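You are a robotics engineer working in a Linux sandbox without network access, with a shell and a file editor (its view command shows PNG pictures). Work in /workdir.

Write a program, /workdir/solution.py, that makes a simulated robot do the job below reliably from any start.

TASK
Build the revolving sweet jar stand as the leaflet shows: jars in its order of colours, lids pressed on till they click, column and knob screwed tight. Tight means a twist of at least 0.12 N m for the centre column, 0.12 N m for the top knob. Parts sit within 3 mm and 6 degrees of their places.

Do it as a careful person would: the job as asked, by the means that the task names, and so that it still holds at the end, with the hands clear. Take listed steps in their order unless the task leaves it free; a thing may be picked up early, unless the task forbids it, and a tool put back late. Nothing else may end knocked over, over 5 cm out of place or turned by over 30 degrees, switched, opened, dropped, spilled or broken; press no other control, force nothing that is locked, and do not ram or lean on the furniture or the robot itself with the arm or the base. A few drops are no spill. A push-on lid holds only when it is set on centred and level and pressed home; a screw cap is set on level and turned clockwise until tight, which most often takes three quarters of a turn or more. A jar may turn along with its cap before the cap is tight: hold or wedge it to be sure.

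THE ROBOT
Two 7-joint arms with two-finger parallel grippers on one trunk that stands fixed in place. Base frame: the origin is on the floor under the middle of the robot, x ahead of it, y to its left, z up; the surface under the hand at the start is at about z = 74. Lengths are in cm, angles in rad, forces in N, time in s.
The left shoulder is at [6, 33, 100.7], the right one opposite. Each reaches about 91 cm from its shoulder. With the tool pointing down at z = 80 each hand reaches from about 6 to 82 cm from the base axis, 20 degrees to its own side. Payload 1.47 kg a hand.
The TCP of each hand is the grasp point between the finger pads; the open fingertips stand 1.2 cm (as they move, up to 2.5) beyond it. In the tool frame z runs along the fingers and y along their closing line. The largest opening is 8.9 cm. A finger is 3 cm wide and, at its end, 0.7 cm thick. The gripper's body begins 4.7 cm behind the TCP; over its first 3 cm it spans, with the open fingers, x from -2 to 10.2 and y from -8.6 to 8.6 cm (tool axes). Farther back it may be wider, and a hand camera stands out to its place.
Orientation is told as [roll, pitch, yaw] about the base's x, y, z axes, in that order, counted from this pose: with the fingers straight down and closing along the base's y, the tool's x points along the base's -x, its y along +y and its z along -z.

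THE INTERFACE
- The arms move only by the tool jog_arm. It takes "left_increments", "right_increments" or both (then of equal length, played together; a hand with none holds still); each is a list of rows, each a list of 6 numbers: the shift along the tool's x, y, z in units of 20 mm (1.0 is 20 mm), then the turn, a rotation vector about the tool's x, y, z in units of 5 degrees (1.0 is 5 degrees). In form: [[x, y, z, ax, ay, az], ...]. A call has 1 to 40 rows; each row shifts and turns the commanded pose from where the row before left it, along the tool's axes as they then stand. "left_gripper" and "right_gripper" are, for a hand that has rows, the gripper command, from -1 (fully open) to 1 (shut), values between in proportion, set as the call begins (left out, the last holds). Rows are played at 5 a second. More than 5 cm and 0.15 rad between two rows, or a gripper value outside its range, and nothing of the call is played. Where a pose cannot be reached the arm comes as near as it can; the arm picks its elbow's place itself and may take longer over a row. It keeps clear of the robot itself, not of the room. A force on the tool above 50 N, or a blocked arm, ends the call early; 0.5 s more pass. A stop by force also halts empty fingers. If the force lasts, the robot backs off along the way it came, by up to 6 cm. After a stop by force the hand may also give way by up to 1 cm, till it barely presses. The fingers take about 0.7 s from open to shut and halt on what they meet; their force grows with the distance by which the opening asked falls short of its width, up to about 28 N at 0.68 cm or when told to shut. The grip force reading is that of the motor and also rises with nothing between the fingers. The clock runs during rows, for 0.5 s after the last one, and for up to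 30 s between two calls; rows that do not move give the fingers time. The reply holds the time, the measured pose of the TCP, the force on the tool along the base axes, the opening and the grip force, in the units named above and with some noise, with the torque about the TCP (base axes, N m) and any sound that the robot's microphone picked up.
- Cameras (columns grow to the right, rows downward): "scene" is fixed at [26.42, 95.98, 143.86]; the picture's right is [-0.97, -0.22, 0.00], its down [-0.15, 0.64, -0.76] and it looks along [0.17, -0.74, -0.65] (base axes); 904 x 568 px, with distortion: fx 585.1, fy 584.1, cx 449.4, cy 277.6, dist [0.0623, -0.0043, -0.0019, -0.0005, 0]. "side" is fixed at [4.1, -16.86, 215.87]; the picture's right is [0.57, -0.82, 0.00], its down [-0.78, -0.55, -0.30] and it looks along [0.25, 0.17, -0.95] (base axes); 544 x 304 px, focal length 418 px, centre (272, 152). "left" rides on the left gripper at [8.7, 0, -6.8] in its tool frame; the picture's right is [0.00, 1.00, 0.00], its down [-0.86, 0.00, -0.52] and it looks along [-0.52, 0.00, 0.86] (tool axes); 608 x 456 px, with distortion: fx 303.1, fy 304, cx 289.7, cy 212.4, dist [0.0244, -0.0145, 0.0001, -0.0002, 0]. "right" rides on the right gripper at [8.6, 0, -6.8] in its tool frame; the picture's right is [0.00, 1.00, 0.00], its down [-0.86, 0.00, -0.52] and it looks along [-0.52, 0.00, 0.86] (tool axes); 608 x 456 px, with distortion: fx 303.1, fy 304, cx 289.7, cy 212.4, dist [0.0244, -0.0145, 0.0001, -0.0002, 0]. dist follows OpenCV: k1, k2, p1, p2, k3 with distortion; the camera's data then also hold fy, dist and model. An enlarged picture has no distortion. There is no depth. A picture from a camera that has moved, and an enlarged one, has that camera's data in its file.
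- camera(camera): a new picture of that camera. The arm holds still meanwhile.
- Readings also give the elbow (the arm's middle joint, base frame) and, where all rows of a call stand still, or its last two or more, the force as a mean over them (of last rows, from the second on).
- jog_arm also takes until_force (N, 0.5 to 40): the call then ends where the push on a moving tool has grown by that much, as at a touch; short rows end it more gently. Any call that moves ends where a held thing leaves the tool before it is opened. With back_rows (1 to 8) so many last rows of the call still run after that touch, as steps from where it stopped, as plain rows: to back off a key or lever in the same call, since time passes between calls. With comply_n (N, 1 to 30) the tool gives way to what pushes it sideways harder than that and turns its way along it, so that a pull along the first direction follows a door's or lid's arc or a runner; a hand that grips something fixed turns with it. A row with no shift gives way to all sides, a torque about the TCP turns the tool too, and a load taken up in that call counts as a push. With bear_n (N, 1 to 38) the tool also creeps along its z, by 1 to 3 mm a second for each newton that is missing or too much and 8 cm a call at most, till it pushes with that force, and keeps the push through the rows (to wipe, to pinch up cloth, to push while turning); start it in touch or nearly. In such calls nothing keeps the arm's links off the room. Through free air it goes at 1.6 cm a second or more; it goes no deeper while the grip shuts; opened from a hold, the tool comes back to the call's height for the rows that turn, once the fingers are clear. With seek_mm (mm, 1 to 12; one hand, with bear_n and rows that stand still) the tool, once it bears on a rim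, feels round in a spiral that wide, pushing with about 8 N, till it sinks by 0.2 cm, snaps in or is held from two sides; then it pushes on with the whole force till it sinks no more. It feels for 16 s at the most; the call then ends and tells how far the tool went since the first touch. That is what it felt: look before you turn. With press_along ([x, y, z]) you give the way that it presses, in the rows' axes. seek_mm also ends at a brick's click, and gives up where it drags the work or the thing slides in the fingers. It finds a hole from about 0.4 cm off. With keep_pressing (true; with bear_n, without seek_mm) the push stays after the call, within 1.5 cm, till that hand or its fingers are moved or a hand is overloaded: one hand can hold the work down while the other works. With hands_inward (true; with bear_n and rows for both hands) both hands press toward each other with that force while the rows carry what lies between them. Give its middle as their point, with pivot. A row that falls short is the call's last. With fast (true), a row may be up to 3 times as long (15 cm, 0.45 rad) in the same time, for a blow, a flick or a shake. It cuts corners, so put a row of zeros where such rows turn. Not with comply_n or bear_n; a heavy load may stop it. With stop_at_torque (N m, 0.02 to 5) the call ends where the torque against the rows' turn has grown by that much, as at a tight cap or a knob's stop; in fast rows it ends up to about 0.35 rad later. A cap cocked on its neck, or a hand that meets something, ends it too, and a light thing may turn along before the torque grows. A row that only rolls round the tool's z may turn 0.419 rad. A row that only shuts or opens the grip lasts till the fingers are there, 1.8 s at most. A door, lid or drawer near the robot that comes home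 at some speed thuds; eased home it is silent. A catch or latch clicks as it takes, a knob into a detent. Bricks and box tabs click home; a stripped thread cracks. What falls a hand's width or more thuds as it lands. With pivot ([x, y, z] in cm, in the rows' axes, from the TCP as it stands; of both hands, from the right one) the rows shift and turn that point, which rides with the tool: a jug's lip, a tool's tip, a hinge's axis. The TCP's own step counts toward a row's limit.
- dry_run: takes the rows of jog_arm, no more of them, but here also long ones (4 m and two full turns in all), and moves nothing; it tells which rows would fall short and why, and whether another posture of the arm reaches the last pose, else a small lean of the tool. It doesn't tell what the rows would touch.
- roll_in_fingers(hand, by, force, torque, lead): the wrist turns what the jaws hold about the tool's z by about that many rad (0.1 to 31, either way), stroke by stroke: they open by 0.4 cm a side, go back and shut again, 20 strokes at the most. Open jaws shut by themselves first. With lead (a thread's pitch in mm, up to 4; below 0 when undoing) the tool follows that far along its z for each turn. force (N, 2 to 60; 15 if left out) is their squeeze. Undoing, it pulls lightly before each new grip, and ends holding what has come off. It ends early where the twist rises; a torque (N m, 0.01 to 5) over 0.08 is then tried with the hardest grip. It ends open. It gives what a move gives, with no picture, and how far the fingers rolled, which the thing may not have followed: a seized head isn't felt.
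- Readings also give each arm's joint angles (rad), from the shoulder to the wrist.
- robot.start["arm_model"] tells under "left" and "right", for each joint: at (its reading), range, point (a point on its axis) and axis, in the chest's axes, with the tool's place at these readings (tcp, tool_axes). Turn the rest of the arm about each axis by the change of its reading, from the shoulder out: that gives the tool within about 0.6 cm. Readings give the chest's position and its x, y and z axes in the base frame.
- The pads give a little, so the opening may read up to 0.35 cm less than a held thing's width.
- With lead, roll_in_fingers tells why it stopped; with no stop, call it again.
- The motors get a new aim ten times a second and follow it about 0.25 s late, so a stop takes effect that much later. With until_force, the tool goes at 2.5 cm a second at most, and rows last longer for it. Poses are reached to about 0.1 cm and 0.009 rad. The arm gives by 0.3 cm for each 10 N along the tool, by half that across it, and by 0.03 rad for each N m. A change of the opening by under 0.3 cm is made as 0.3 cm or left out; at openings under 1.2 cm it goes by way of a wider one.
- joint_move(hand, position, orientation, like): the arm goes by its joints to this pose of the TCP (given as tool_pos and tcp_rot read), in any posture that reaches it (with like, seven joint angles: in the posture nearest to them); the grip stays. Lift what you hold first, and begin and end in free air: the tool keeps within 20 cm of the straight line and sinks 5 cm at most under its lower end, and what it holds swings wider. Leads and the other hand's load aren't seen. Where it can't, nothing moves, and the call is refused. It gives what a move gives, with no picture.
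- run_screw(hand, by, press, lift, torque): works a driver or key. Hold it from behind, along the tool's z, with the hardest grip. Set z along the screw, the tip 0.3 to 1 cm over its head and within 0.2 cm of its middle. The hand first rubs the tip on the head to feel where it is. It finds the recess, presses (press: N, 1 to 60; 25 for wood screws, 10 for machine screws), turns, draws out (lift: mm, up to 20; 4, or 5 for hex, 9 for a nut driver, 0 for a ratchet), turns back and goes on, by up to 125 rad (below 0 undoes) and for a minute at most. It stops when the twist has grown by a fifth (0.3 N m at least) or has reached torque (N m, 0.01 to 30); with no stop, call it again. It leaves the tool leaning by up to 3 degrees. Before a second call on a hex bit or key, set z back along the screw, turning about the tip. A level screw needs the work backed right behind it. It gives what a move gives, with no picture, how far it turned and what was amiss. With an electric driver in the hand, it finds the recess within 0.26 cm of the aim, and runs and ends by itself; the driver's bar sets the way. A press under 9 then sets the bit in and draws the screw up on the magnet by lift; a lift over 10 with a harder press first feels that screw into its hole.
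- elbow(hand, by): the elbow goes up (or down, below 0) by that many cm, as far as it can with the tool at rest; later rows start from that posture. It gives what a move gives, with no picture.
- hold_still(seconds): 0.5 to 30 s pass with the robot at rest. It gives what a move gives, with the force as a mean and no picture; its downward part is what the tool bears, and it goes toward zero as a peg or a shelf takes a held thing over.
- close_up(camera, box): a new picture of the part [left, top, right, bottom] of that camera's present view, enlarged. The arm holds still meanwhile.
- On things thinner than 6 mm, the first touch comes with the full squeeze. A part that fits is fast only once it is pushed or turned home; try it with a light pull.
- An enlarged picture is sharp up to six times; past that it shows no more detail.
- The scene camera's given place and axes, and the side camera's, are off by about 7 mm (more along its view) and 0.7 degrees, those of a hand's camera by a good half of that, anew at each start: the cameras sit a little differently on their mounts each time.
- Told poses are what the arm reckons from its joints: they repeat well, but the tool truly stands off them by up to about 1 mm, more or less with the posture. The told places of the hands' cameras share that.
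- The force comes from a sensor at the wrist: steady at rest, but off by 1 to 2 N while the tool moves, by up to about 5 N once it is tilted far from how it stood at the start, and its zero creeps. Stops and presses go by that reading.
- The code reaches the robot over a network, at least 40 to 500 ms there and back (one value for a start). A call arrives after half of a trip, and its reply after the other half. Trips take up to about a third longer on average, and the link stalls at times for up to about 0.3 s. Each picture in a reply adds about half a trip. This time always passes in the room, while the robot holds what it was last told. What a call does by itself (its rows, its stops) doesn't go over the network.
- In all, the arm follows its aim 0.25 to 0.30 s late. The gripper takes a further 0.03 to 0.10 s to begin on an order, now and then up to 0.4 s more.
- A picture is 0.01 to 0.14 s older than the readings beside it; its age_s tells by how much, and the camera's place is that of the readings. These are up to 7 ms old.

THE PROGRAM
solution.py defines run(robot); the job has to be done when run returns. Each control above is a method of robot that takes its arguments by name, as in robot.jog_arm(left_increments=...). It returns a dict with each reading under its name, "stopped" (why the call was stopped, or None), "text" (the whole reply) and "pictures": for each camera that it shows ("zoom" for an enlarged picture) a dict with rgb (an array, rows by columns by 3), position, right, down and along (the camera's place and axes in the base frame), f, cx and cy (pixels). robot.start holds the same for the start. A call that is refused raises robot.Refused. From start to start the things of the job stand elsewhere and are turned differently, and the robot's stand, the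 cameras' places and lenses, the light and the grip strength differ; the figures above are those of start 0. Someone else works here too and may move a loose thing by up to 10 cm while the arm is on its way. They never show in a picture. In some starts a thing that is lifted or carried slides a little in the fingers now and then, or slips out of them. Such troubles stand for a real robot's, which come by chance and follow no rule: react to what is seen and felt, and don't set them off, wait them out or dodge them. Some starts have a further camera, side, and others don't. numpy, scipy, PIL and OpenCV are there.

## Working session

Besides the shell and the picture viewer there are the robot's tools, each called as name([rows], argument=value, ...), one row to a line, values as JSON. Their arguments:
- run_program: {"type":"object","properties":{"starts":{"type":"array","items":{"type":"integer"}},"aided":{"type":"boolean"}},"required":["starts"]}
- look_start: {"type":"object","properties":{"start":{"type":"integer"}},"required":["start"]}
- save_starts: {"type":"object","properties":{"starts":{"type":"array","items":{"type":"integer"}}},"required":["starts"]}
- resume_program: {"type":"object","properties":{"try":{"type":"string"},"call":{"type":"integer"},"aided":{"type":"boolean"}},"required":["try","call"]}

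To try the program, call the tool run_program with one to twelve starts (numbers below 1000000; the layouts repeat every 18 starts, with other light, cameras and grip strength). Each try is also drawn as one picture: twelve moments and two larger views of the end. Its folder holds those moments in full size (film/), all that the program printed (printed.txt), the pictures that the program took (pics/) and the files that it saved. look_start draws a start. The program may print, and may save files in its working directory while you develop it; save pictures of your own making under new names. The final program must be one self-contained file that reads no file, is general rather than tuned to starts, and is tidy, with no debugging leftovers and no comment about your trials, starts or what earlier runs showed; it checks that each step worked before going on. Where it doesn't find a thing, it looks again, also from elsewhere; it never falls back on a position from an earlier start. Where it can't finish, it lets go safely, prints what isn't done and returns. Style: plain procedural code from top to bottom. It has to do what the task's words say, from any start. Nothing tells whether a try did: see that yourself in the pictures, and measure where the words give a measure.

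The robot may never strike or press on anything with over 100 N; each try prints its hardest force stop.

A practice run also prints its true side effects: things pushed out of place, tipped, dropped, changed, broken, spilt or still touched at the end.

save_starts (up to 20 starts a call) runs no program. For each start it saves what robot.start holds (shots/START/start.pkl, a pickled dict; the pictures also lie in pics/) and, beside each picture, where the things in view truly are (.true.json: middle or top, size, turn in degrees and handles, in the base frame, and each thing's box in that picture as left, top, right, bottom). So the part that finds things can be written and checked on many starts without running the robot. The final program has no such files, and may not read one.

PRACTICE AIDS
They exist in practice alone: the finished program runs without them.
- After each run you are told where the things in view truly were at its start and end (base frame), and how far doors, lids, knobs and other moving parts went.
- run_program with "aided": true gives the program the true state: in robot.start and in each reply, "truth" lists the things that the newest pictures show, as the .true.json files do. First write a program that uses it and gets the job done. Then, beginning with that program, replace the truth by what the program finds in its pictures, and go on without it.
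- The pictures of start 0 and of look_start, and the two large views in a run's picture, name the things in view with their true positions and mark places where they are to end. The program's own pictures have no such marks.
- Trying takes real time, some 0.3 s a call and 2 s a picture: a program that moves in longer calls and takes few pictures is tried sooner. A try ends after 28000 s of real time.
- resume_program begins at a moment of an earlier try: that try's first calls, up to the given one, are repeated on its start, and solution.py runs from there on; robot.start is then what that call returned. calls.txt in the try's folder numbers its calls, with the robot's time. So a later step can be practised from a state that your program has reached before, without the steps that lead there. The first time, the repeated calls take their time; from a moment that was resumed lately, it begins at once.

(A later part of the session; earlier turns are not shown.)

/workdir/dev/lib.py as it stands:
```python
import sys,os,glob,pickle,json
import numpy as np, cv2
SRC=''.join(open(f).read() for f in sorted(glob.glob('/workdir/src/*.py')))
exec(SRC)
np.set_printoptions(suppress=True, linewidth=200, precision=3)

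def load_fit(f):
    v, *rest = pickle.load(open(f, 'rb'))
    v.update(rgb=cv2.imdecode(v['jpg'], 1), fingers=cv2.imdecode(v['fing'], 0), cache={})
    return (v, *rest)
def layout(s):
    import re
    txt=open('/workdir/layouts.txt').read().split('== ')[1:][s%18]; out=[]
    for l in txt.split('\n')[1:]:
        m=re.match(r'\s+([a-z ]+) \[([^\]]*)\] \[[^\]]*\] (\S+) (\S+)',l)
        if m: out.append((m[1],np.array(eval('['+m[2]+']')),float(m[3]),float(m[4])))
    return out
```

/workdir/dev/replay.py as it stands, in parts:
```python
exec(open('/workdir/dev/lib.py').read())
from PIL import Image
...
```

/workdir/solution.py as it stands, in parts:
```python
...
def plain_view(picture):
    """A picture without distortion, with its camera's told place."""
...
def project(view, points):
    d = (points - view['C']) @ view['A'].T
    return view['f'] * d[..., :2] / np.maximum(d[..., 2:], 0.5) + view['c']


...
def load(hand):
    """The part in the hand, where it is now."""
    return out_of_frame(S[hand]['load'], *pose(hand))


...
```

run_program(starts=[120,121,122,123,124,125,126,127,128,129,130,131])

```text
start 120: the program ran to its end; ended at 1185 s after 508 calls; force stops 0; side effects: none; picture: runs/037_start120/film.png
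truly, at the start (base frame, cm): jar stand foot middle [41.9, 7.6, 77.8], turned -88.0 degrees; thrust bearing middle [62.7, 21.8, 74.5], turned -23.0 degrees; large jar carrier middle [44.3, 29.4, 75.5], turned 95.0 degrees; red sweet jar middle [34.2, 48.6, 77.1], turned -65.0 degrees; yellow sweet jar middle [29.2, -11.9, 77.1], turned 45.0 degrees; green sweet jar middle [48.2, 53.7, 77.1], turned -71.0 degrees; purple sweet jar middle [27.0, -26.5, 77.1], turned -127.0 degrees; thrust bearing middle [62.4, 5.8, 74.5], turned -62.0 degrees; small jar carrier middle [47.7, -12.2, 75.5], turned -169.0 degrees; orange sweet jar middle [29.6, 24.1, 77.1], turned -86.0 degrees; blue sweet jar middle [56.2, -33.8, 77.1], turned 158.0 degrees; white sweet jar middle [37.4, -27.3, 77.1], turned 95.0 degrees; centre column middle [53.5, 15.2, 80.3], turned -88.0 degrees; top knob middle [33.4, -3.6, 75.3], turned -123.0 degrees; jar lid middle [32.8, 59.1, 75.3], turned 111.0 degrees; jar lid middle [22.0, 23.2, 75.3], turned 145.0 degrees
truly, at the end (base frame, cm): jar stand foot middle [41.9, 7.5, 77.8], turned -88.0 degrees; thrust bearing middle [41.9, 7.6, 88.5], turned -50.0 degrees; large jar carrier middle [41.9, 7.6, 78.9], turned 99.0 degrees; red sweet jar middle [45.3, 12.6, 80.9], turned -72.0 degrees; yellow sweet jar middle [37.0, 11.1, 80.9], turned 158.0 degrees; green sweet jar middle [38.3, 2.5, 80.9], turned 162.0 degrees; purple sweet jar middle [47.0, 4.0, 80.9], turned 3.0 degrees; thrust bearing middle [42.0, 7.5, 76.9], turned -40.0 degrees; small jar carrier middle [41.9, 7.6, 90.5], turned -165.0 degrees; orange sweet jar middle [40.5, 12.7, 92.5], turned -173.0 degrees; blue sweet jar middle [38.1, 4.0, 92.5], turned -168.0 degrees; white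 sweet jar middle [47.0, 6.1, 92.5], turned 79.0 degrees; centre column middle [41.9, 7.5, 86.9], turned -88.0 degrees; top knob middle [41.9, 7.5, 93.9], turned 161.0 degrees; jar lid middle [47.0, 6.1, 96.1], turned 111.0 degrees; jar lid middle [38.3, 2.5, 84.5], turned 11.0 degrees
The stand is built.

start 121: the program ran to its end; ended at 1213 s after 545 calls; force stops 0; side effects: none; picture: runs/037_start121/film.png
truly, at the start (base frame, cm): jar stand foot middle [50.1, 17.9, 77.8], turned -98.0 degrees; thrust bearing middle [62.2, 22.2, 74.5], turned 155.0 degrees; large jar carrier middle [54.2, 40.7, 75.5], turned -94.0 degrees; red sweet jar middle [37.0, 54.2, 77.1], turned -88.0 degrees; yellow sweet jar middle [33.7, -8.9, 77.1], turned 166.0 degrees; green sweet jar middle [39.2, 64.7, 77.1], turned 103.0 degrees; purple sweet jar middle [44.7, -31.6, 77.1], turned 81.0 degrees; thrust bearing middle [77.2, 26.1, 74.5], turned 46.0 degrees; small jar carrier middle [51.4, -4.8, 75.5], turned -99.0 degrees; orange sweet jar middle [39.3, 43.6, 77.1], turned 2.0 degrees; blue sweet jar middle [37.6, -20.7, 77.1], turned -54.0 degrees; white sweet jar middle [53.5, -23.9, 77.1], turned -73.0 degrees; centre column middle [67.5, 3.6, 75.6], turned 57.0 degrees; top knob middle [69.0, -10.2, 75.3], turned -40.0 degrees; jar lid middle [68.1, 56.2, 75.3], turned -88.0 degrees; jar lid middle [33.6, 33.8, 75.3], turned 30.0 degrees
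truly, at the end (base frame, cm): jar stand foot middle [50.1, 17.9, 77.8], turned -98.0 degrees; thrust bearing middle [50.1, 17.9, 76.9], turned 155.0 degrees; large jar carrier middle [50.1, 17.9, 78.9], turned -98.0 degrees; red sweet jar middle [55.1, 21.6, 80.9], turned -140.0 degrees; yellow sweet jar middle [46.5, 22.9, 80.9], turned -103.0 degrees; green sweet jar middle [45.2, 14.3, 80.9], turned -65.0 degrees; purple sweet jar middle [53.8, 13.0, 80.9], turned 152.0 degrees; thrust bearing middle [50.1, 17.9, 88.5], turned 112.0 degrees; small jar carrier middle [50.1, 18.0, 90.5], turned -99.0 degrees; orange sweet jar middle [53.4, 22.1, 92.5], turned 24.0 degrees; blue sweet jar middle [45.0, 18.8, 92.5], turned -62.0 degrees; white sweet jar middle [51.9, 13.0, 92.5], turned -141.0 degrees; centre column middle [50.1, 17.9, 86.9], turned -101.0 degrees; top knob middle [50.1, 17.9, 93.9], turned -41.0 degrees; jar lid middle [45.0, 18.8, 96.1], turned -86.0 degrees; jar lid middle [53.8, 13.0, 84.5], turned -120.0 degrees
The stand is built.

start 122: the program ran to its end; ended at 1339 s after 594 calls; force stops 0; side effects: none; picture: runs/037_start122/film.png
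truly, at the start (base frame, cm): jar stand foot middle [54.8, 17.5, 77.8], turned -78.0 degrees; thrust bearing middle [70.9, 20.7, 74.5], turned 136.0 degrees; large jar carrier middle [56.4, 39.3, 75.5], turned -91.0 degrees; red sweet jar middle [41.4, 41.6, 77.1], turned -91.0 degrees; yellow sweet jar middle [40.1, -10.8, 77.1], turned -78.0 degrees; green sweet jar middle [70.5, 56.7, 77.1], turned -163.0 degrees; purple sweet jar middle [39.4, -30.1, 77.1], turned 147.0 degrees; thrust bearing middle [50.8, -22.9, 74.5], turned 177.0 degrees; small jar carrier middle [56.7, -4.8, 75.5], turned -111.0 degrees; orange sweet jar middle [45.4, 58.6, 77.1], turned -41.0 degrees; blue sweet jar middle [42.6, -20.7, 77.1], turned -4.0 degrees; white sweet jar middle [56.2, -33.0, 77.1], turned -126.0 degrees; centre column middle [77.6, 8.3, 75.6], turned 80.0 degrees; top knob middle [71.8, -10.7, 75.3], turned 147.0 degrees; jar lid middle [60.8, 58.3, 75.3], turned 7.0 degrees; jar lid middle [42.8, 32.5, 75.3], turned -94.0 degrees
truly, at the end (base frame, cm): jar stand foot middle [54.8, 17.5, 77.8], turned -78.0 degrees; thrust bearing middle [54.7, 17.6, 76.9], turned 134.0 degrees; large jar carrier middle [54.7, 17.5, 78.9], turned -95.0 degrees; red sweet jar middle [59.3, 21.5, 80.9], turned -144.0 degrees; yellow sweet jar middle [50.8, 22.2, 80.9], turned 51.0 degrees; green sweet jar middle [50.0, 13.6, 80.9], turned 77.0 degrees; purple sweet jar middle [58.7, 12.9, 80.9], turned 143.0 degrees; thrust bearing middle [54.8, 17.5, 88.5], turned -137.0 degrees; small jar carrier middle [54.7, 17.6, 90.5], turned -110.0 degrees; orange sweet jar middle [58.7, 20.8, 92.5], turned -28.0 degrees; blue sweet jar middle [49.8, 19.4, 92.5], turned -21.0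 degrees; white sweet jar middle [55.6, 12.4, 92.5], turned 157.0 degrees; centre column middle [54.8, 17.5, 86.9], turned -72.0 degrees; top knob middle [54.8, 17.5, 93.9], turned 130.0 degrees; jar lid middle [55.6, 12.4, 96.1], turned 8.0 degrees; jar lid middle [50.0, 13.6, 84.5], turned -121.0 degrees
Trouble: the lid 3 was not where the fingers went
The stand is built.

start 123: the program ran to its end; ended at 1111 s after 514 calls; force stops 0; side effects: none; picture: runs/037_start123/film.png
truly, at the start (base frame, cm): jar stand foot middle [52.9, 19.5, 77.8], turned -101.0 degrees; thrust bearing middle [78.1, 34.3, 74.5], turned 177.0 degrees; large jar carrier middle [51.6, 44.5, 75.5], turned 174.0 degrees; red sweet jar middle [44.6, 60.4, 77.1], turned -100.0 degrees; yellow sweet jar middle [33.7, -1.9, 77.1], turned -87.0 degrees; green sweet jar middle [62.9, 65.9, 77.1], turned 84.0 degrees; purple sweet jar middle [67.8, -12.1, 77.1], turned -83.0 degrees; thrust bearing middle [68.0, 34.5, 74.5], turned -93.0 degrees; small jar carrier middle [50.6, -0.9, 75.5], turned -77.0 degrees; orange sweet jar middle [33.3, 40.3, 77.1], turned -89.0 degrees; blue sweet jar middle [36.4, -29.0, 77.1], turned -130.0 degrees; white sweet jar middle [38.2, -16.4, 77.1], turned -138.0 degrees; centre column middle [66.6, 13.4, 75.6], turned -104.0 degrees; top knob middle [71.9, 1.4, 75.3], turned 132.0 degrees; jar lid middle [35.9, 63.0, 75.3], turned 43.0 degrees; jar lid middle [34.5, 32.7, 75.3], turned -90.0 degrees
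truly, at the end (base frame, cm): jar stand foot middle [52.9, 19.5, 77.8], turned -101.0 degrees; thrust bearing middle [52.8, 19.5, 88.5], turned 111.0 degrees; large jar carrier middle [52.9, 19.6, 78.9], turned 177.0 degrees; red sweet jar middle [57.3, 23.8, 80.9], turned -77.0 degrees; yellow sweet jar middle [48.8, 24.2, 80.9], turned 15.0 degrees; green sweet jar middle [48.3, 15.4, 80.9], turned -24.0 degrees; purple sweet jar middle [57.1, 15.0, 80.9], turned -72.0 degrees; thrust bearing middle [52.9, 19.6, 76.9], turned -93.0 degrees; small jar carrier middle [52.9, 19.6, 90.5], turned -78.0 degrees; orange sweet jar middle [54.5, 24.6, 92.5], turned -56.0 degrees; blue sweet jar middle [47.8, 18.5, 92.5], turned -119.0 degrees; white sweet jar middle [56.4, 15.6, 92.5], turned 174.0 degrees; centre column middle [52.9, 19.5, 86.9], turned 90.0 degrees; top knob middle [52.9, 19.5, 93.9], turned 144.0 degrees; jar lid middle [56.4, 15.6, 96.1], turned 44.0 degrees; jar lid middle [57.1, 15.0, 84.5], turned -90.0 degrees
Trouble: the red jar slipped out of the fingers
The stand is built.

start 124: the program ran to its end; ended at 1233 s after 509 calls; force stops 0; side effects: none; picture: runs/037_start124/film.png
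truly, at the start (base frame, cm): jar stand foot middle [48.1, 24.8, 77.8], turned 0.0 degrees; thrust bearing middle [64.6, 11.2, 74.5], turned -129.0 degrees; large jar carrier middle [48.3, 48.5, 75.5], turned -90.0 degrees; red sweet jar middle [56.5, 74.5, 77.1], turned -77.0 degrees; yellow sweet jar middle [30.1, 0.7, 77.1], turned -83.0 degrees; green sweet jar middle [59.5, 66.0, 77.1], turned 64.0 degrees; purple sweet jar middle [29.4, -22.3, 77.1], turned -24.0 degrees; thrust bearing middle [60.2, 34.0, 74.5], turned 139.0 degrees; small jar carrier middle [46.3, 2.1, 75.5], turned -108.0 degrees; orange sweet jar middle [33.0, 48.0, 77.1], turned -152.0 degrees; blue sweet jar middle [29.3, -7.8, 77.1], turned -147.0 degrees; white sweet jar middle [44.6, -22.4, 77.1], turned 173.0 degrees; centre column middle [65.8, 35.6, 75.6], turned 86.0 degrees; top knob middle [61.7, 19.9, 75.3], turned 74.0 degrees; jar lid middle [38.1, 66.4, 75.3], turned -128.0 degrees; jar lid middle [33.6, 39.4, 75.3], turned -120.0 degrees
truly, at the end (base frame, cm): jar stand foot middle [48.1, 24.8, 77.8], turned 0.0 degrees; thrust bearing middle [48.1, 24.8, 88.5], turned -67.0 degrees; large jar carrier middle [48.1, 24.8, 78.9], turned -91.0 degrees; red sweet jar middle [52.4, 29.1, 80.9], turned -157.0 degrees; yellow sweet jar middle [43.9, 29.3, 80.9], turned -43.0 degrees; green sweet jar middle [43.6, 20.6, 80.9], turned -37.0 degrees; purple sweet jar middle [52.4, 20.5, 80.9], turned -103.0 degrees; thrust bearing middle [48.1, 24.8, 76.9], turned 139.0 degrees; small jar carrier middle [48.0, 24.9, 90.5], turned -106.0 degrees; orange sweet jar middle [51.7, 28.6, 92.5], turned -139.0 degrees; blue sweet jar middle [43.0, 26.3, 92.5], turned -163.0 degrees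; white sweet jar middle [49.3, 19.7, 92.5], turned 68.0 degrees; centre column middle [48.1, 24.8, 86.9], turned -102.0 degrees; top knob middle [48.1, 24.8, 93.9], turned 161.0 degrees; jar lid middle [43.0, 26.3, 96.1], turned -125.0 degrees; jar lid middle [43.6, 20.6, 84.5], turned -8.0 degrees
Trouble: the column slipped out of the fingers
Trouble: the column slipped out of the fingers
The stand is built.

start 125: the program ran to its end; ended at 1184 s after 536 calls; force stops 0; side effects: none; picture: runs/037_start125/film.png
truly, at the start (base frame, cm): jar stand foot middle [54.6, 23.2, 77.8], turned -97.0 degrees; thrust bearing middle [73.3, 43.9, 74.5], turned 156.0 degrees; large jar carrier middle [56.7, 44.9, 75.5], turned 4.0 degrees; red sweet jar middle [54.7, 81.4, 77.1], turned 151.0 degrees; yellow sweet jar middle [46.6, -3.5, 77.1], turned 68.0 degrees; green sweet jar middle [47.7, 72.6, 77.1], turned 98.0 degrees; purple sweet jar middle [41.7, -18.6, 77.1], turned -35.0 degrees; thrust bearing middle [69.9, 31.2, 74.5], turned -4.0 degrees; small jar carrier middle [68.2, 2.6, 75.5], turned -82.0 degrees; orange sweet jar middle [41.9, 57.7, 77.1], turned 71.0 degrees; blue sweet jar middle [66.6, -13.3, 77.1], turned -180.0 degrees; white sweet jar middle [57.4, -17.7, 77.1], turned 166.0 degrees; centre column middle [70.2, 23.4, 75.6], turned 6.0 degrees; top knob middle [46.4, 3.9, 75.3], turned 94.0 degrees; jar lid middle [56.9, 66.6, 75.3], turned 167.0 degrees; jar lid middle [42.5, 38.8, 75.3], turned -93.0 degrees
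truly, at the end (base frame, cm): jar stand foot middle [60.1, 22.9, 77.8], turned -98.0 degrees; thrust bearing middle [60.1, 22.9, 88.5], turned 153.0 degrees; large jar carrier middle [60.0, 22.9, 78.9], turned 7.0 degrees; red sweet jar middle [63.7, 27.9, 80.9], turned 145.0 degrees; yellow sweet jar middle [55.1, 26.6, 80.9], turned 161.0 degrees; green sweet jar middle [56.2, 18.1, 80.9], turned -60.0 degrees; purple sweet jar middle [64.8, 19.1, 80.9], turned -42.0 degrees; thrust bearing middle [60.1, 23.0, 76.9], turned 150.0 degrees; small jar carrier middle [60.0, 23.0, 90.5], turned -83.0 degrees; orange sweet jar middle [62.1, 27.9, 92.5], turned 103.0 degrees; blue sweet jar middle [54.9, 22.3, 92.5], turned -178.0 degrees; white sweet jar middle [63.2, 18.7, 92.5], turned 87.0 degrees; centre column middle [60.1, 22.9, 86.9], turned 87.0 degrees; top knob middle [60.1, 22.9, 93.9], turned 137.0 degrees; jar lid middle [54.9, 22.3, 96.1], turned 169.0 degrees; jar lid middle [56.2, 18.1, 84.5], turned -112.0 degrees
The stand is built.

start 126: the program ran to its end; ended at 1253 s after 494 calls; force stops 0; side effects: none; picture: runs/037_start126/film.png
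truly, at the start (base frame, cm): jar stand foot middle [46.5, 16.5, 77.8], turned -102.0 degrees; thrust bearing middle [66.9, 23.0, 74.5], turned -74.0 degrees; large jar carrier middle [47.5, 39.1, 75.5], turned -96.0 degrees; red sweet jar middle [50.2, 61.9, 77.1], turned 146.0 degrees; yellow sweet jar middle [42.4, -10.6, 77.1], turned -84.0 degrees; green sweet jar middle [41.3, 55.4, 77.1], turned 166.0 degrees; purple sweet jar middle [30.4, -32.6, 77.1], turned 35.0 degrees; thrust bearing middle [44.5, 2.7, 74.5], turned 79.0 degrees; small jar carrier middle [56.5, -10.9, 75.5], turned 96.0 degrees; orange sweet jar middle [30.7, 37.8, 77.1], turned -112.0 degrees; blue sweet jar middle [53.7, -29.5, 77.1], turned -105.0 degrees; white sweet jar middle [30.1, -12.9, 77.1], turned -152.0 degrees; centre column middle [58.3, 21.0, 80.3], turned -90.0 degrees; top knob middle [60.6, 13.3, 75.3], turned -28.0 degrees; jar lid middle [66.2, 32.1, 75.3], turned -67.0 degrees; jar lid middle [32.5, 21.7, 75.3], turned 115.0 degrees
truly, at the end (base frame, cm): jar stand foot middle [46.5, 16.5, 77.8], turned -102.0 degrees; thrust bearing middle [46.5, 16.5, 88.5], turned -74.0 degrees; large jar carrier middle [46.5, 16.6, 78.9], turned -113.0 degrees; red sweet jar middle [52.2, 18.9, 80.9], turned 138.0 degrees; yellow sweet jar middle [44.3, 22.4, 80.9], turned 6.0 degrees; green sweet jar middle [40.8, 14.3, 80.9], turned 11.0 degrees; purple sweet jar middle [48.7, 10.8, 80.9], turned -32.0 degrees; thrust bearing middle [46.5, 16.5, 76.9], turned 112.0 degrees; small jar carrier middle [46.5, 16.6, 90.5], turned 102.0 degrees; orange sweet jar middle [51.7, 17.6, 92.5], turned -103.0 degrees; blue sweet jar middle [43.1, 20.5, 92.5], turned -153.0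 degrees; white sweet jar middle [44.8, 11.6, 92.5], turned 109.0 degrees; centre column middle [46.5, 16.5, 86.9], turned -89.0 degrees; top knob middle [46.5, 16.5, 93.9], turned 124.0 degrees; jar lid middle [40.8, 14.3, 84.5], turned -87.0 degrees; jar lid middle [52.2, 18.9, 84.5], turned -30.0 degrees
Trouble: the lid 3 slipped out of the fingers
The stand is built.

start 127: the program ran to its end; ended at 1277 s after 573 calls; force stops 0; side effects: none; picture: runs/037_start127/film.png
truly, at the start (base frame, cm): jar stand foot middle [40.1, 21.6, 77.8], turned -93.0 degrees; thrust bearing middle [64.7, 35.5, 74.5], turned 47.0 degrees; large jar carrier middle [43.8, 46.4, 75.5], turned -89.0 degrees; red sweet jar middle [26.0, 75.2, 77.1], turned 38.0 degrees; yellow sweet jar middle [28.0, -5.1, 77.1], turned -88.0 degrees; green sweet jar middle [28.1, 49.2, 77.1], turned -69.0 degrees; purple sweet jar middle [44.7, -17.0, 77.1], turned 156.0 degrees; thrust bearing middle [55.7, -13.3, 74.5], turned 59.0 degrees; small jar carrier middle [46.2, -0.5, 75.5], turned -86.0 degrees; orange sweet jar middle [36.8, 61.8, 77.1], turned -47.0 degrees; blue sweet jar middle [31.1, -21.4, 77.1], turned -91.0 degrees; white sweet jar middle [45.0, -27.0, 77.1], turned 75.0 degrees; centre column middle [55.1, 21.0, 75.6], turned 74.0 degrees; top knob middle [61.4, -5.5, 75.3], turned 26.0 degrees; jar lid middle [65.1, 63.3, 75.3], turned 121.0 degrees; jar lid middle [26.4, 39.6, 75.3], turned 20.0 degrees
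truly, at the end (base frame, cm): jar stand foot middle [40.1, 21.6, 77.8], turned -93.0 degrees; thrust bearing middle [40.1, 21.6, 76.9], turned 45.0 degrees; large jar carrier middle [40.1, 21.7, 78.9], turned -89.0 degrees; red sweet jar middle [44.4, 26.2, 80.9], turned 89.0 degrees; yellow sweet jar middle [35.8, 25.9, 80.9], turned -13.0 degrees; green sweet jar middle [35.8, 17.3, 80.9], turned 155.0 degrees; purple sweet jar middle [44.6, 17.4, 80.9], turned -172.0 degrees; thrust bearing middle [40.1, 21.6, 88.5], turned 75.0 degrees; small jar carrier middle [40.1, 21.7, 90.5], turned -86.0 degrees; orange sweet jar middle [42.3, 26.4, 92.5], turned -17.0 degrees; blue sweet jar middle [34.9, 21.3, 92.5], turned -92.0 degrees; white sweet jar middle [43.1, 17.3, 92.5], turned 16.0 degrees; centre column middle [40.1, 21.6, 86.9], turned -107.0 degrees; top knob middle [40.1, 21.6, 93.9], turned -33.0 degrees; jar lid middle [34.9, 21.3, 96.1], turned 124.0 degrees; jar lid middle [35.8, 17.3, 84.5], turned -112.0 degrees
Trouble: the lid 5 slipped out of the fingers
The stand is built.

start 128: the program ran to its end; ended at 1161 s after 566 calls; force stops 0; side effects: none; picture: runs/037_start128/film.png
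truly, at the start (base frame, cm): jar stand foot middle [56.0, 21.6, 77.8], turned -91.0 degrees; thrust bearing middle [63.5, 59.1, 74.5], turned 68.0 degrees; large jar carrier middle [60.0, 45.1, 75.5], turned -89.0 degrees; red sweet jar middle [55.3, 62.9, 77.1], turned -13.0 degrees; yellow sweet jar middle [40.8, -2.9, 77.1], turned -91.0 degrees; green sweet jar middle [45.2, 51.2, 77.1], turned -175.0 degrees; purple sweet jar middle [43.3, -20.3, 77.1], turned 42.0 degrees; thrust bearing middle [77.8, 40.1, 74.5], turned 34.0 degrees; small jar carrier middle [65.1, -5.7, 75.5], turned -56.0 degrees; orange sweet jar middle [52.8, 76.0, 77.1], turned -64.0 degrees; blue sweet jar middle [44.0, -11.1, 77.1], turned 72.0 degrees; white sweet jar middle [71.3, -26.6, 77.1], turned 142.0 degrees; centre column middle [70.6, 14.6, 75.6], turned -136.0 degrees; top knob middle [48.6, -2.3, 75.3], turned 30.0 degrees; jar lid middle [43.2, 64.5, 75.3], turned 27.0 degrees; jar lid middle [41.0, 35.5, 75.3], turned -116.0 degrees
truly, at the end (base frame, cm): jar stand foot middle [56.0, 21.6, 77.8], turned -91.0 degrees; thrust bearing middle [56.1, 21.6, 88.5], turned 67.0 degrees; large jar carrier middle [56.0, 21.6, 78.9], turned -89.0 degrees; red sweet jar middle [60.2, 26.0, 80.9], turned -1.0 degrees; yellow sweet jar middle [51.7, 26.0, 80.9], turned 41.0 degrees; green sweet jar middle [51.7, 17.2, 80.9], turned 26.0 degrees; purple sweet jar middle [60.4, 17.2, 80.9], turned 82.0 degrees; thrust bearing middle [56.0, 21.6, 76.9], turned 78.0 degrees; small jar carrier middle [56.0, 21.6, 90.5], turned -44.0 degrees; orange sweet jar middle [54.6, 26.6, 92.5], turned -133.0 degrees; blue sweet jar middle [52.4, 17.7, 92.5], turned 113.0 degrees; white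 sweet jar middle [61.1, 20.3, 92.5], turned 133.0 degrees; centre column middle [56.0, 21.6, 86.9], turned 88.0 degrees; top knob middle [56.0, 21.6, 93.9], turned 175.0 degrees; jar lid middle [52.4, 17.7, 96.1], turned 28.0 degrees; jar lid middle [51.7, 17.2, 84.5], turned -144.0 degrees
The stand is built.

start 129: the program ran to its end; ended at 1202 s after 564 calls; force stops 0; side effects: none; picture: runs/037_start129/film.png
truly, at the start (base frame, cm): jar stand foot middle [47.9, 16.9, 77.8], turned -92.0 degrees; thrust bearing middle [71.0, 39.3, 74.5], turned 33.0 degrees; large jar carrier middle [49.2, 40.0, 75.5], turned -90.0 degrees; red sweet jar middle [55.2, 58.2, 77.1], turned 35.0 degrees; yellow sweet jar middle [35.8, -0.6, 77.1], turned -92.0 degrees; green sweet jar middle [43.1, 60.2, 77.1], turned 17.0 degrees; purple sweet jar middle [38.0, -21.2, 77.1], turned 96.0 degrees; thrust bearing middle [66.5, 3.9, 74.5], turned 127.0 degrees; small jar carrier middle [49.6, -0.9, 75.5], turned -88.0 degrees; orange sweet jar middle [34.7, 47.3, 77.1], turned -16.0 degrees; blue sweet jar middle [45.4, -17.6, 77.1], turned -81.0 degrees; white sweet jar middle [47.1, -26.3, 77.1], turned 139.0 degrees; centre column middle [66.8, 29.9, 75.6], turned -149.0 degrees; top knob middle [66.9, 19.0, 75.3], turned -11.0 degrees; jar lid middle [77.6, 48.4, 75.3], turned 106.0 degrees; jar lid middle [34.8, 32.7, 75.3], turned 120.0 degrees
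truly, at the end (base frame, cm): jar stand foot middle [47.9, 16.9, 77.8], turned -92.0 degrees; thrust bearing middle [47.9, 16.9, 88.5], turned 29.0 degrees; large jar carrier middle [47.9, 17.0, 78.9], turned -90.0 degrees; red sweet jar middle [52.1, 21.3, 80.9], turned 46.0 degrees; yellow sweet jar middle [43.6, 21.3, 80.9], turned 38.0 degrees; green sweet jar middle [43.4, 12.7, 80.9], turned -123.0 degrees; purple sweet jar middle [52.1, 12.5, 80.9], turned 66.0 degrees; thrust bearing middle [47.9, 16.9, 76.9], turned 21.0 degrees; small jar carrier middle [47.9, 17.0, 90.5], turned -90.0 degrees; orange sweet jar middle [50.3, 21.5, 92.5], turned 8.0 degrees; blue sweet jar middle [42.5, 17.0, 92.5], turned -42.0 degrees; white sweet jar middle [50.5, 12.5, 92.5], turned 79.0 degrees; centre column middle [47.9, 16.9, 86.9], turned 75.0 degrees; top knob middle [47.9, 16.9, 93.9], turned -6.0 degrees; jar lid middle [42.5, 17.0, 96.1], turned 78.0 degrees; jar lid middle [52.1, 12.5, 84.5], turned 70.0 degrees
Trouble: the bearing 2 was not where the fingers went
Trouble: the orange jar slipped out of the fingers
The stand is built.

start 130: the program ran to its end; ended at 1134 s after 503 calls; force stops 0; side effects: none; picture: runs/037_start130/film.png
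truly, at the start (base frame, cm): jar stand foot middle [41.1, 25.2, 77.8], turned -56.0 degrees; thrust bearing middle [53.1, 64.5, 74.5], turned -168.0 degrees; large jar carrier middle [43.3, 48.5, 75.5], turned -90.0 degrees; red sweet jar middle [46.3, 63.0, 77.1], turned 28.0 degrees; yellow sweet jar middle [23.9, 10.4, 77.1], turned 28.0 degrees; green sweet jar middle [25.4, 59.0, 77.1], turned -87.0 degrees; purple sweet jar middle [27.5, -15.6, 77.1], turned -33.0 degrees; thrust bearing middle [57.2, 13.8, 74.5], turned 39.0 degrees; small jar carrier middle [41.1, 0.5, 75.5], turned -89.0 degrees; orange sweet jar middle [27.4, 50.5, 77.1], turned -94.0 degrees; blue sweet jar middle [62.1, -5.0, 77.1], turned 57.0 degrees; white sweet jar middle [39.7, -22.5, 77.1], turned 99.0 degrees; centre column middle [59.5, 43.5, 75.6], turned -48.0 degrees; top knob middle [25.9, 30.6, 75.3], turned -59.0 degrees; jar lid middle [64.8, 55.6, 75.3], turned 9.0 degrees; jar lid middle [35.5, 67.6, 75.3], turned 94.0 degrees
truly, at the end (base frame, cm): jar stand foot middle [41.1, 25.2, 77.8], turned -56.0 degrees; thrust bearing middle [41.0, 25.2, 88.5], turned -175.0 degrees; large jar carrier middle [41.0, 25.2, 78.9], turned -90.0 degrees; red sweet jar middle [45.2, 29.6, 80.9], turned 37.0 degrees; yellow sweet jar middle [36.7, 29.6, 80.9], turned 98.0 degrees; green sweet jar middle [36.6, 20.9, 80.9], turned 83.0 degrees; purple sweet jar middle [45.4, 20.8, 80.9], turned -60.0 degrees; thrust bearing middle [41.1, 25.2, 76.9], turned 37.0 degrees; small jar carrier middle [41.0, 25.3, 90.5], turned -93.0 degrees; orange sweet jar middle [43.9, 29.7, 92.5], turned -63.0 degrees; blue sweet jar middle [35.9, 25.5, 92.5], turned -173.0 degrees; white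 sweet jar middle [43.4, 20.5, 92.5], turned 40.0 degrees; centre column middle [41.1, 25.2, 86.9], turned 102.0 degrees; top knob middle [41.1, 25.2, 93.9], turned 35.0 degrees; jar lid middle [45.4, 20.8, 84.5], turned -12.0 degrees; jar lid middle [35.9, 25.5, 96.1], turned 96.0 degrees
Trouble: the small carrier slipped out of the fingers
The stand is built.

start 131: the program ran to its end; ended at 1182 s after 538 calls; force stops 0; side effects: none; picture: runs/037_start131/film.png
truly, at the start (base frame, cm): jar stand foot middle [54.8, 28.7, 77.8], turned -105.0 degrees; thrust bearing middle [71.8, 37.5, 74.5], turned -162.0 degrees; large jar carrier middle [58.3, 48.5, 75.5], turned -90.0 degrees; red sweet jar middle [79.1, 55.0, 77.1], turned 24.0 degrees; yellow sweet jar middle [54.8, -27.6, 77.1], turned 168.0 degrees; green sweet jar middle [49.3, 73.4, 77.1], turned 2.0 degrees; purple sweet jar middle [48.1, 5.6, 77.1], turned 104.0 degrees; thrust bearing middle [67.9, -12.4, 74.5], turned -166.0 degrees; small jar carrier middle [64.3, 1.7, 75.5], turned -108.0 degrees; orange sweet jar middle [40.0, 46.3, 77.1], turned -35.0 degrees; blue sweet jar middle [41.2, -12.6, 77.1], turned 85.0 degrees; white sweet jar middle [45.0, -21.6, 77.1], turned 172.0 degrees; centre column middle [71.3, 23.9, 75.6], turned 108.0 degrees; top knob middle [71.3, 46.8, 75.3], turned -5.0 degrees; jar lid middle [42.2, 68.8, 75.3], turned -166.0 degrees; jar lid middle [37.5, 38.0, 75.3], turned -20.0 degrees
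truly, at the end (base frame, cm): jar stand foot middle [54.8, 28.7, 77.8], turned -105.0 degrees; thrust bearing middle [54.8, 28.7, 76.9], turned -161.0 degrees; large jar carrier middle [54.8, 28.7, 78.9], turned -89.0 degrees; red sweet jar middle [58.9, 33.1, 80.9], turned -55.0 degrees; yellow sweet jar middle [50.4, 33.0, 80.9], turned -15.0 degrees; green sweet jar middle [50.5, 24.3, 80.9], turned -97.0 degrees; purple sweet jar middle [59.2, 24.4, 80.9], turned -5.0 degrees; thrust bearing middle [54.9, 28.7, 88.5], turned -70.0 degrees; small jar carrier middle [54.8, 28.8, 90.5], turned -111.0 degrees; orange sweet jar middle [58.8, 32.2, 92.5], turned -21.0 degrees; blue sweet jar middle [49.9, 30.6, 92.5], turned -180.0 degrees; white sweet jar middle [55.6, 23.5, 92.5], turned 96.0 degrees; centre column middle [54.8, 28.7, 86.9], turned -42.0 degrees; top knob middle [54.8, 28.7, 93.9], turned 24.0 degrees; jar lid middle [49.9, 30.6, 96.1], turned -162.0 degrees; jar lid middle [59.2, 24.4, 84.5], turned 113.0 degrees
Trouble: the lid 4 was not where the fingers went
The stand is built.
```

```bash
cd /workdir && cat > /tmp/fin.py <<'E'
exec(open('/workdir/dev/lib.py').read())
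feet={120:(41.9,7.5),121:(50.1,17.9),122:(54.8,17.5),123:(52.9,19.5),124:(48.1,24.8),125:(60.1,22.9),126:(46.5,16.5),127:(40.1,21.6),128:(56,21.6),129:(47.9,16.9),130:(41.1,25.2),131:(54.8,28.7)}
ims=[];last=[]
for s,f in feet.items():
    d=json.load(open(f'runs/037_start{s}/pics/000_scene.json')); im0=cv2.imread(f'runs/037_start{s}/pics/000_scene.png')
    im=cv2.imread(sorted(glob.glob(f'runs/037_start{s}/film/*.png'))[-1]); im=cv2.resize(im,im0.shape[1::-1])
    d['rgb']=im; v=plain_view(d); P=np.array([*f,85.]); u=project(v,P); r=22*v['f']/np.linalg.norm(P-v['C'])
    c=cv2.getRectSubPix(v['rgb'],(int(2*r),int(2*r)),tuple(u)); c=cv2.resize(c,(400,400),interpolation=cv2.INTER_CUBIC); cv2.putText(c,str(s),(5,22),0,.8,(0,0,255),2); ims.append(c)
    z=cv2.resize(cv2.imread(sorted(glob.glob(f'runs/037_start{s}/pics/*zoom.png'))[-1]),(400,300)); cv2.putText(z,str(s),(5,22),0,.8,(0,0,255),2); last.append(z)
cv2.imwrite('v/fin.png',np.vstack([np.hstack(ims[i:i+4]) for i in (0,4,8)]))
cv2.imwrite('v/fin2.png',np.vstack([np.hstack(last[i:i+4]) for i in (0,4,8)]))
E
python3 /tmp/fin.py; cmp solution.py runs/037_start120/solution.py && echo same; grep -nE "open\(|pickle|truth|imwrite|start [0-9]" solution.py
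```

```text
same
```

View /workdir/v/fin.png

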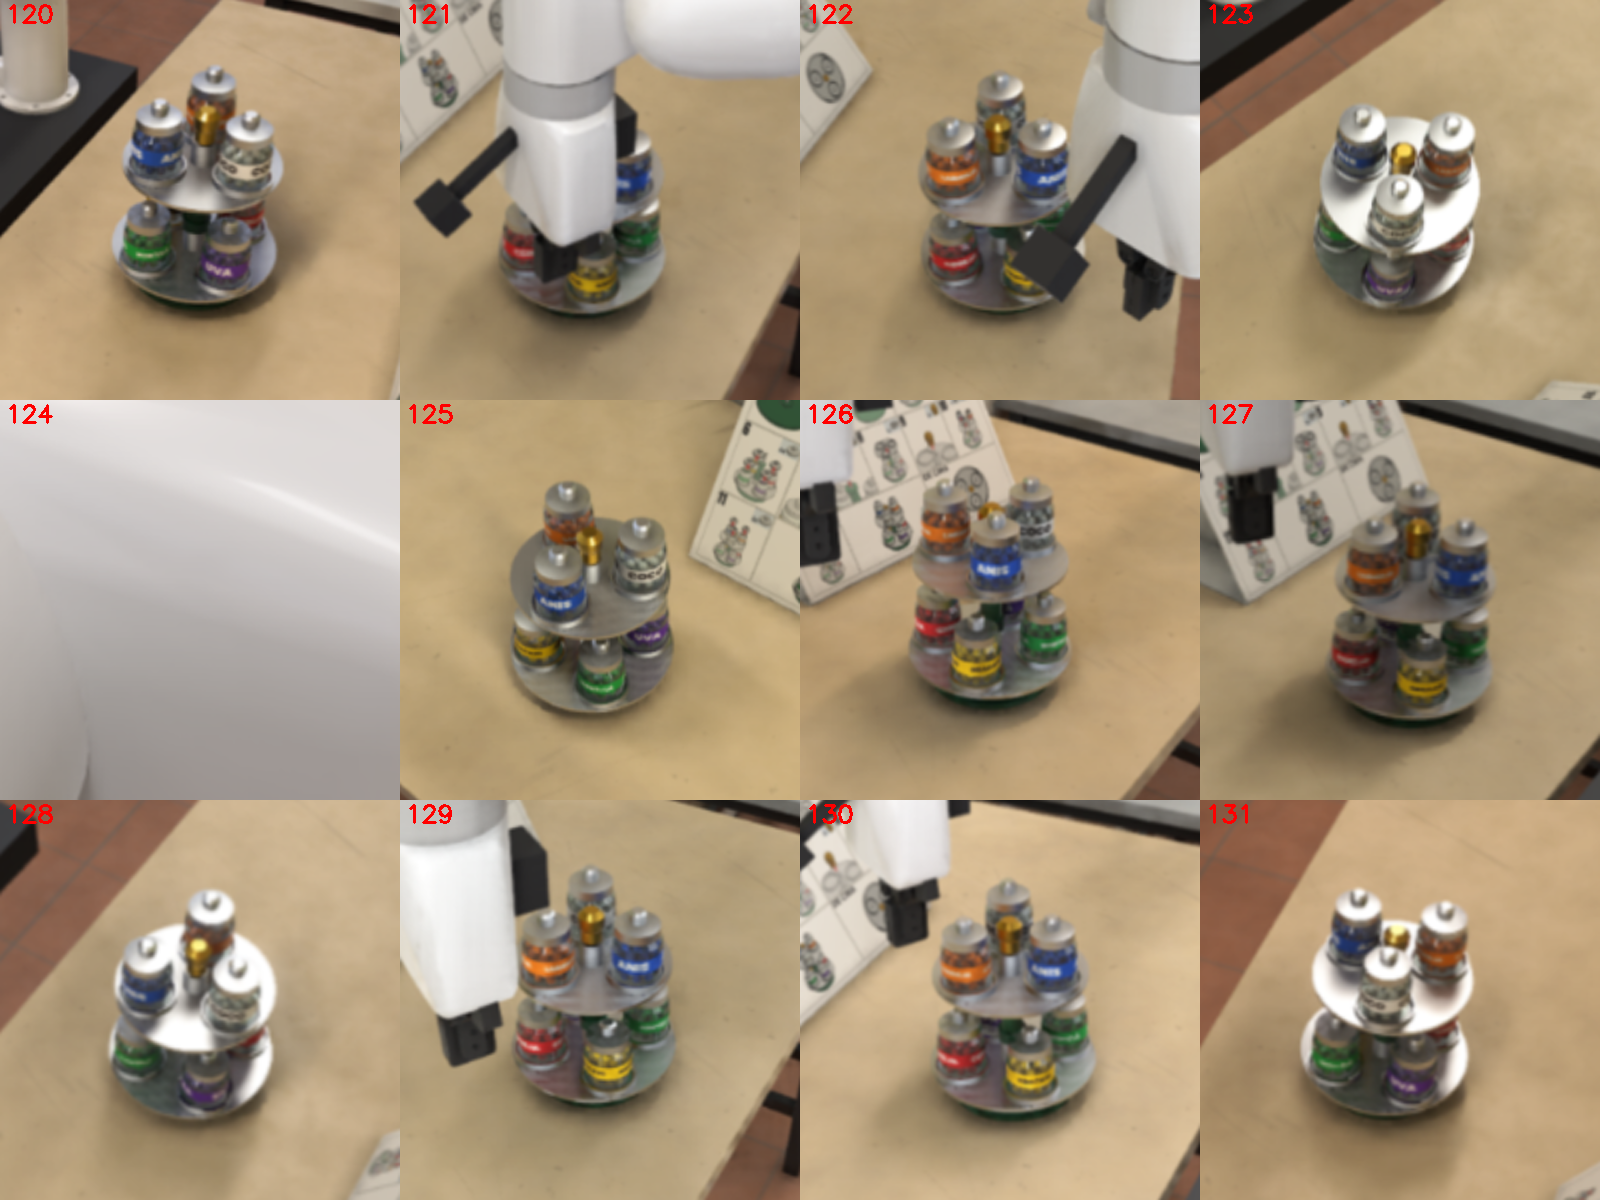

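View /workdir/v/fin2.png

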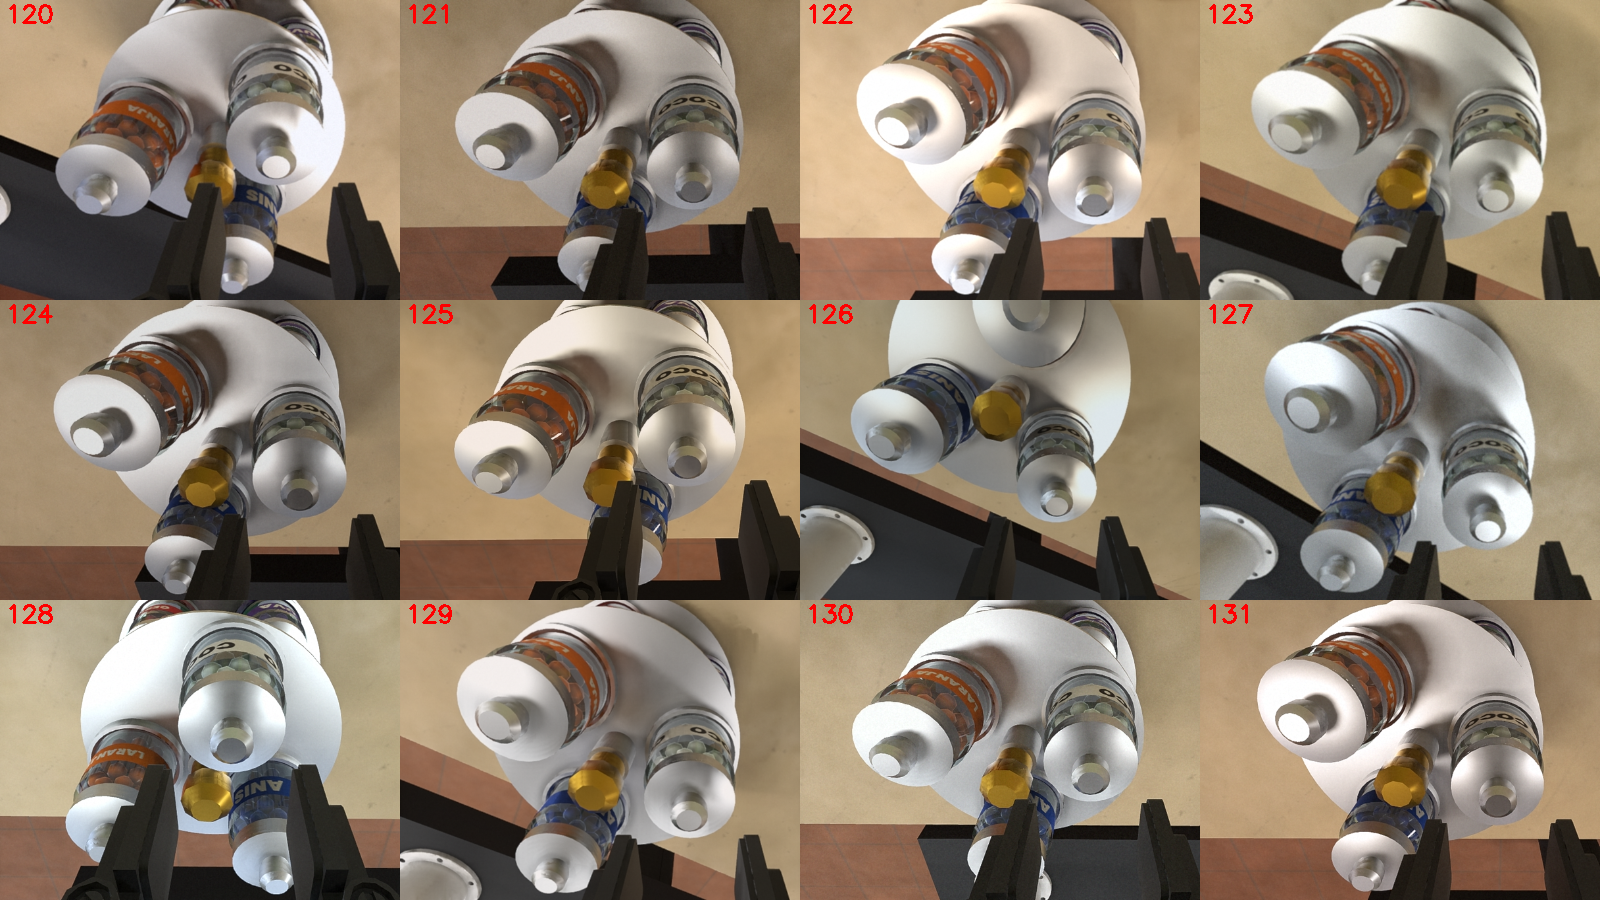

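```bash
cd /workdir && python3 -c "
import cv2, glob, numpy as np, os
fs=sorted(glob.glob('runs/037_start125/film/*.png'))[:4]; a=[]
for f in fs:
    im=cv2.resize(cv2.imread(f),(700,440)); cv2.putText(im,os.path.basename(f),(5,22),0,.8,(0,0,255),2); a.append(im)
cv2.imwrite('v/f125.png',np.vstack([np.hstack(a[:2]),np.hstack(a[2:])]))"; cat src/*.py | cmp - solution.py && echo clean
```

```text
clean
```

View /workdir/v/f125.png

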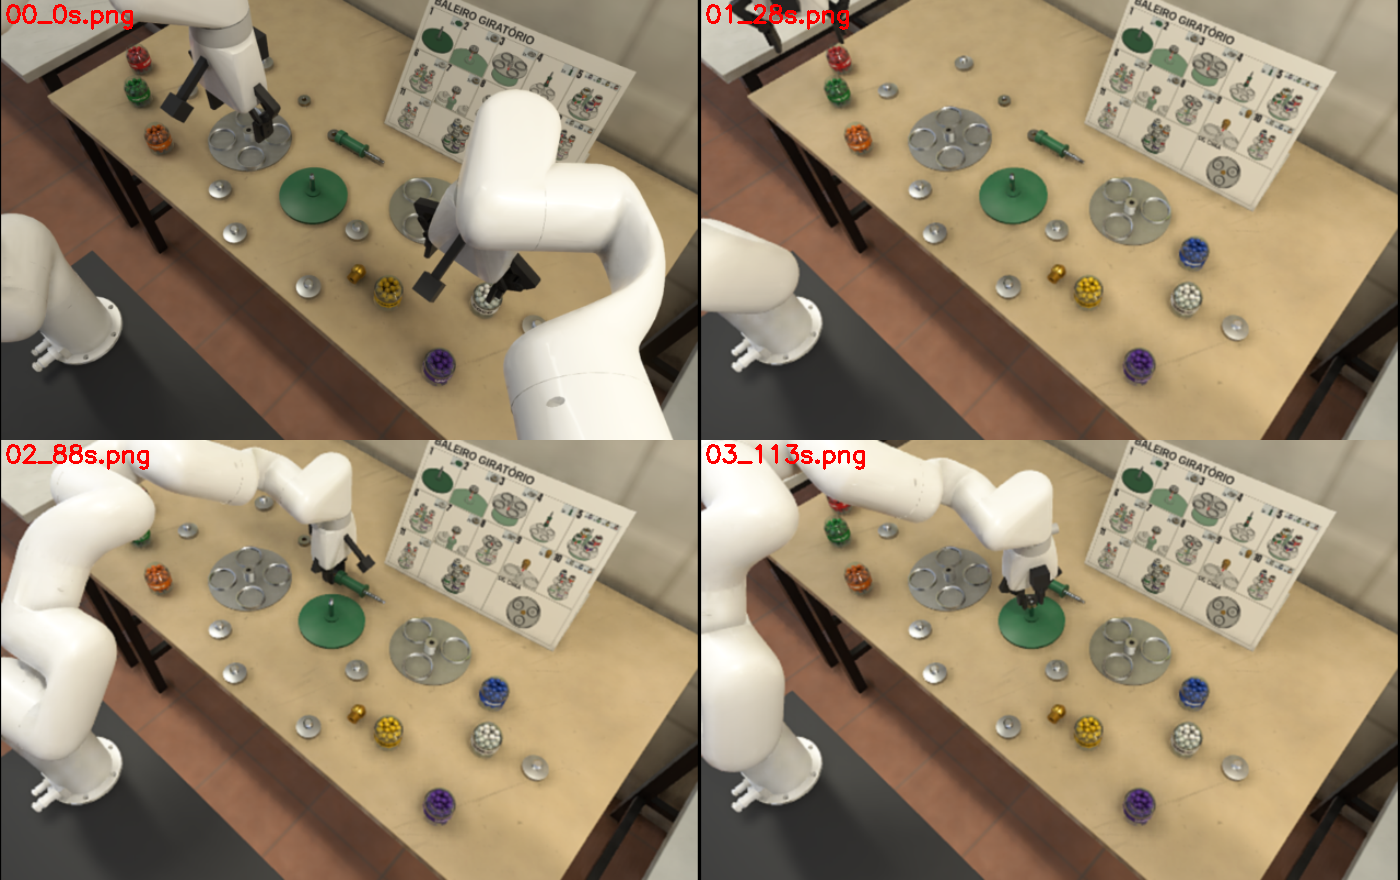

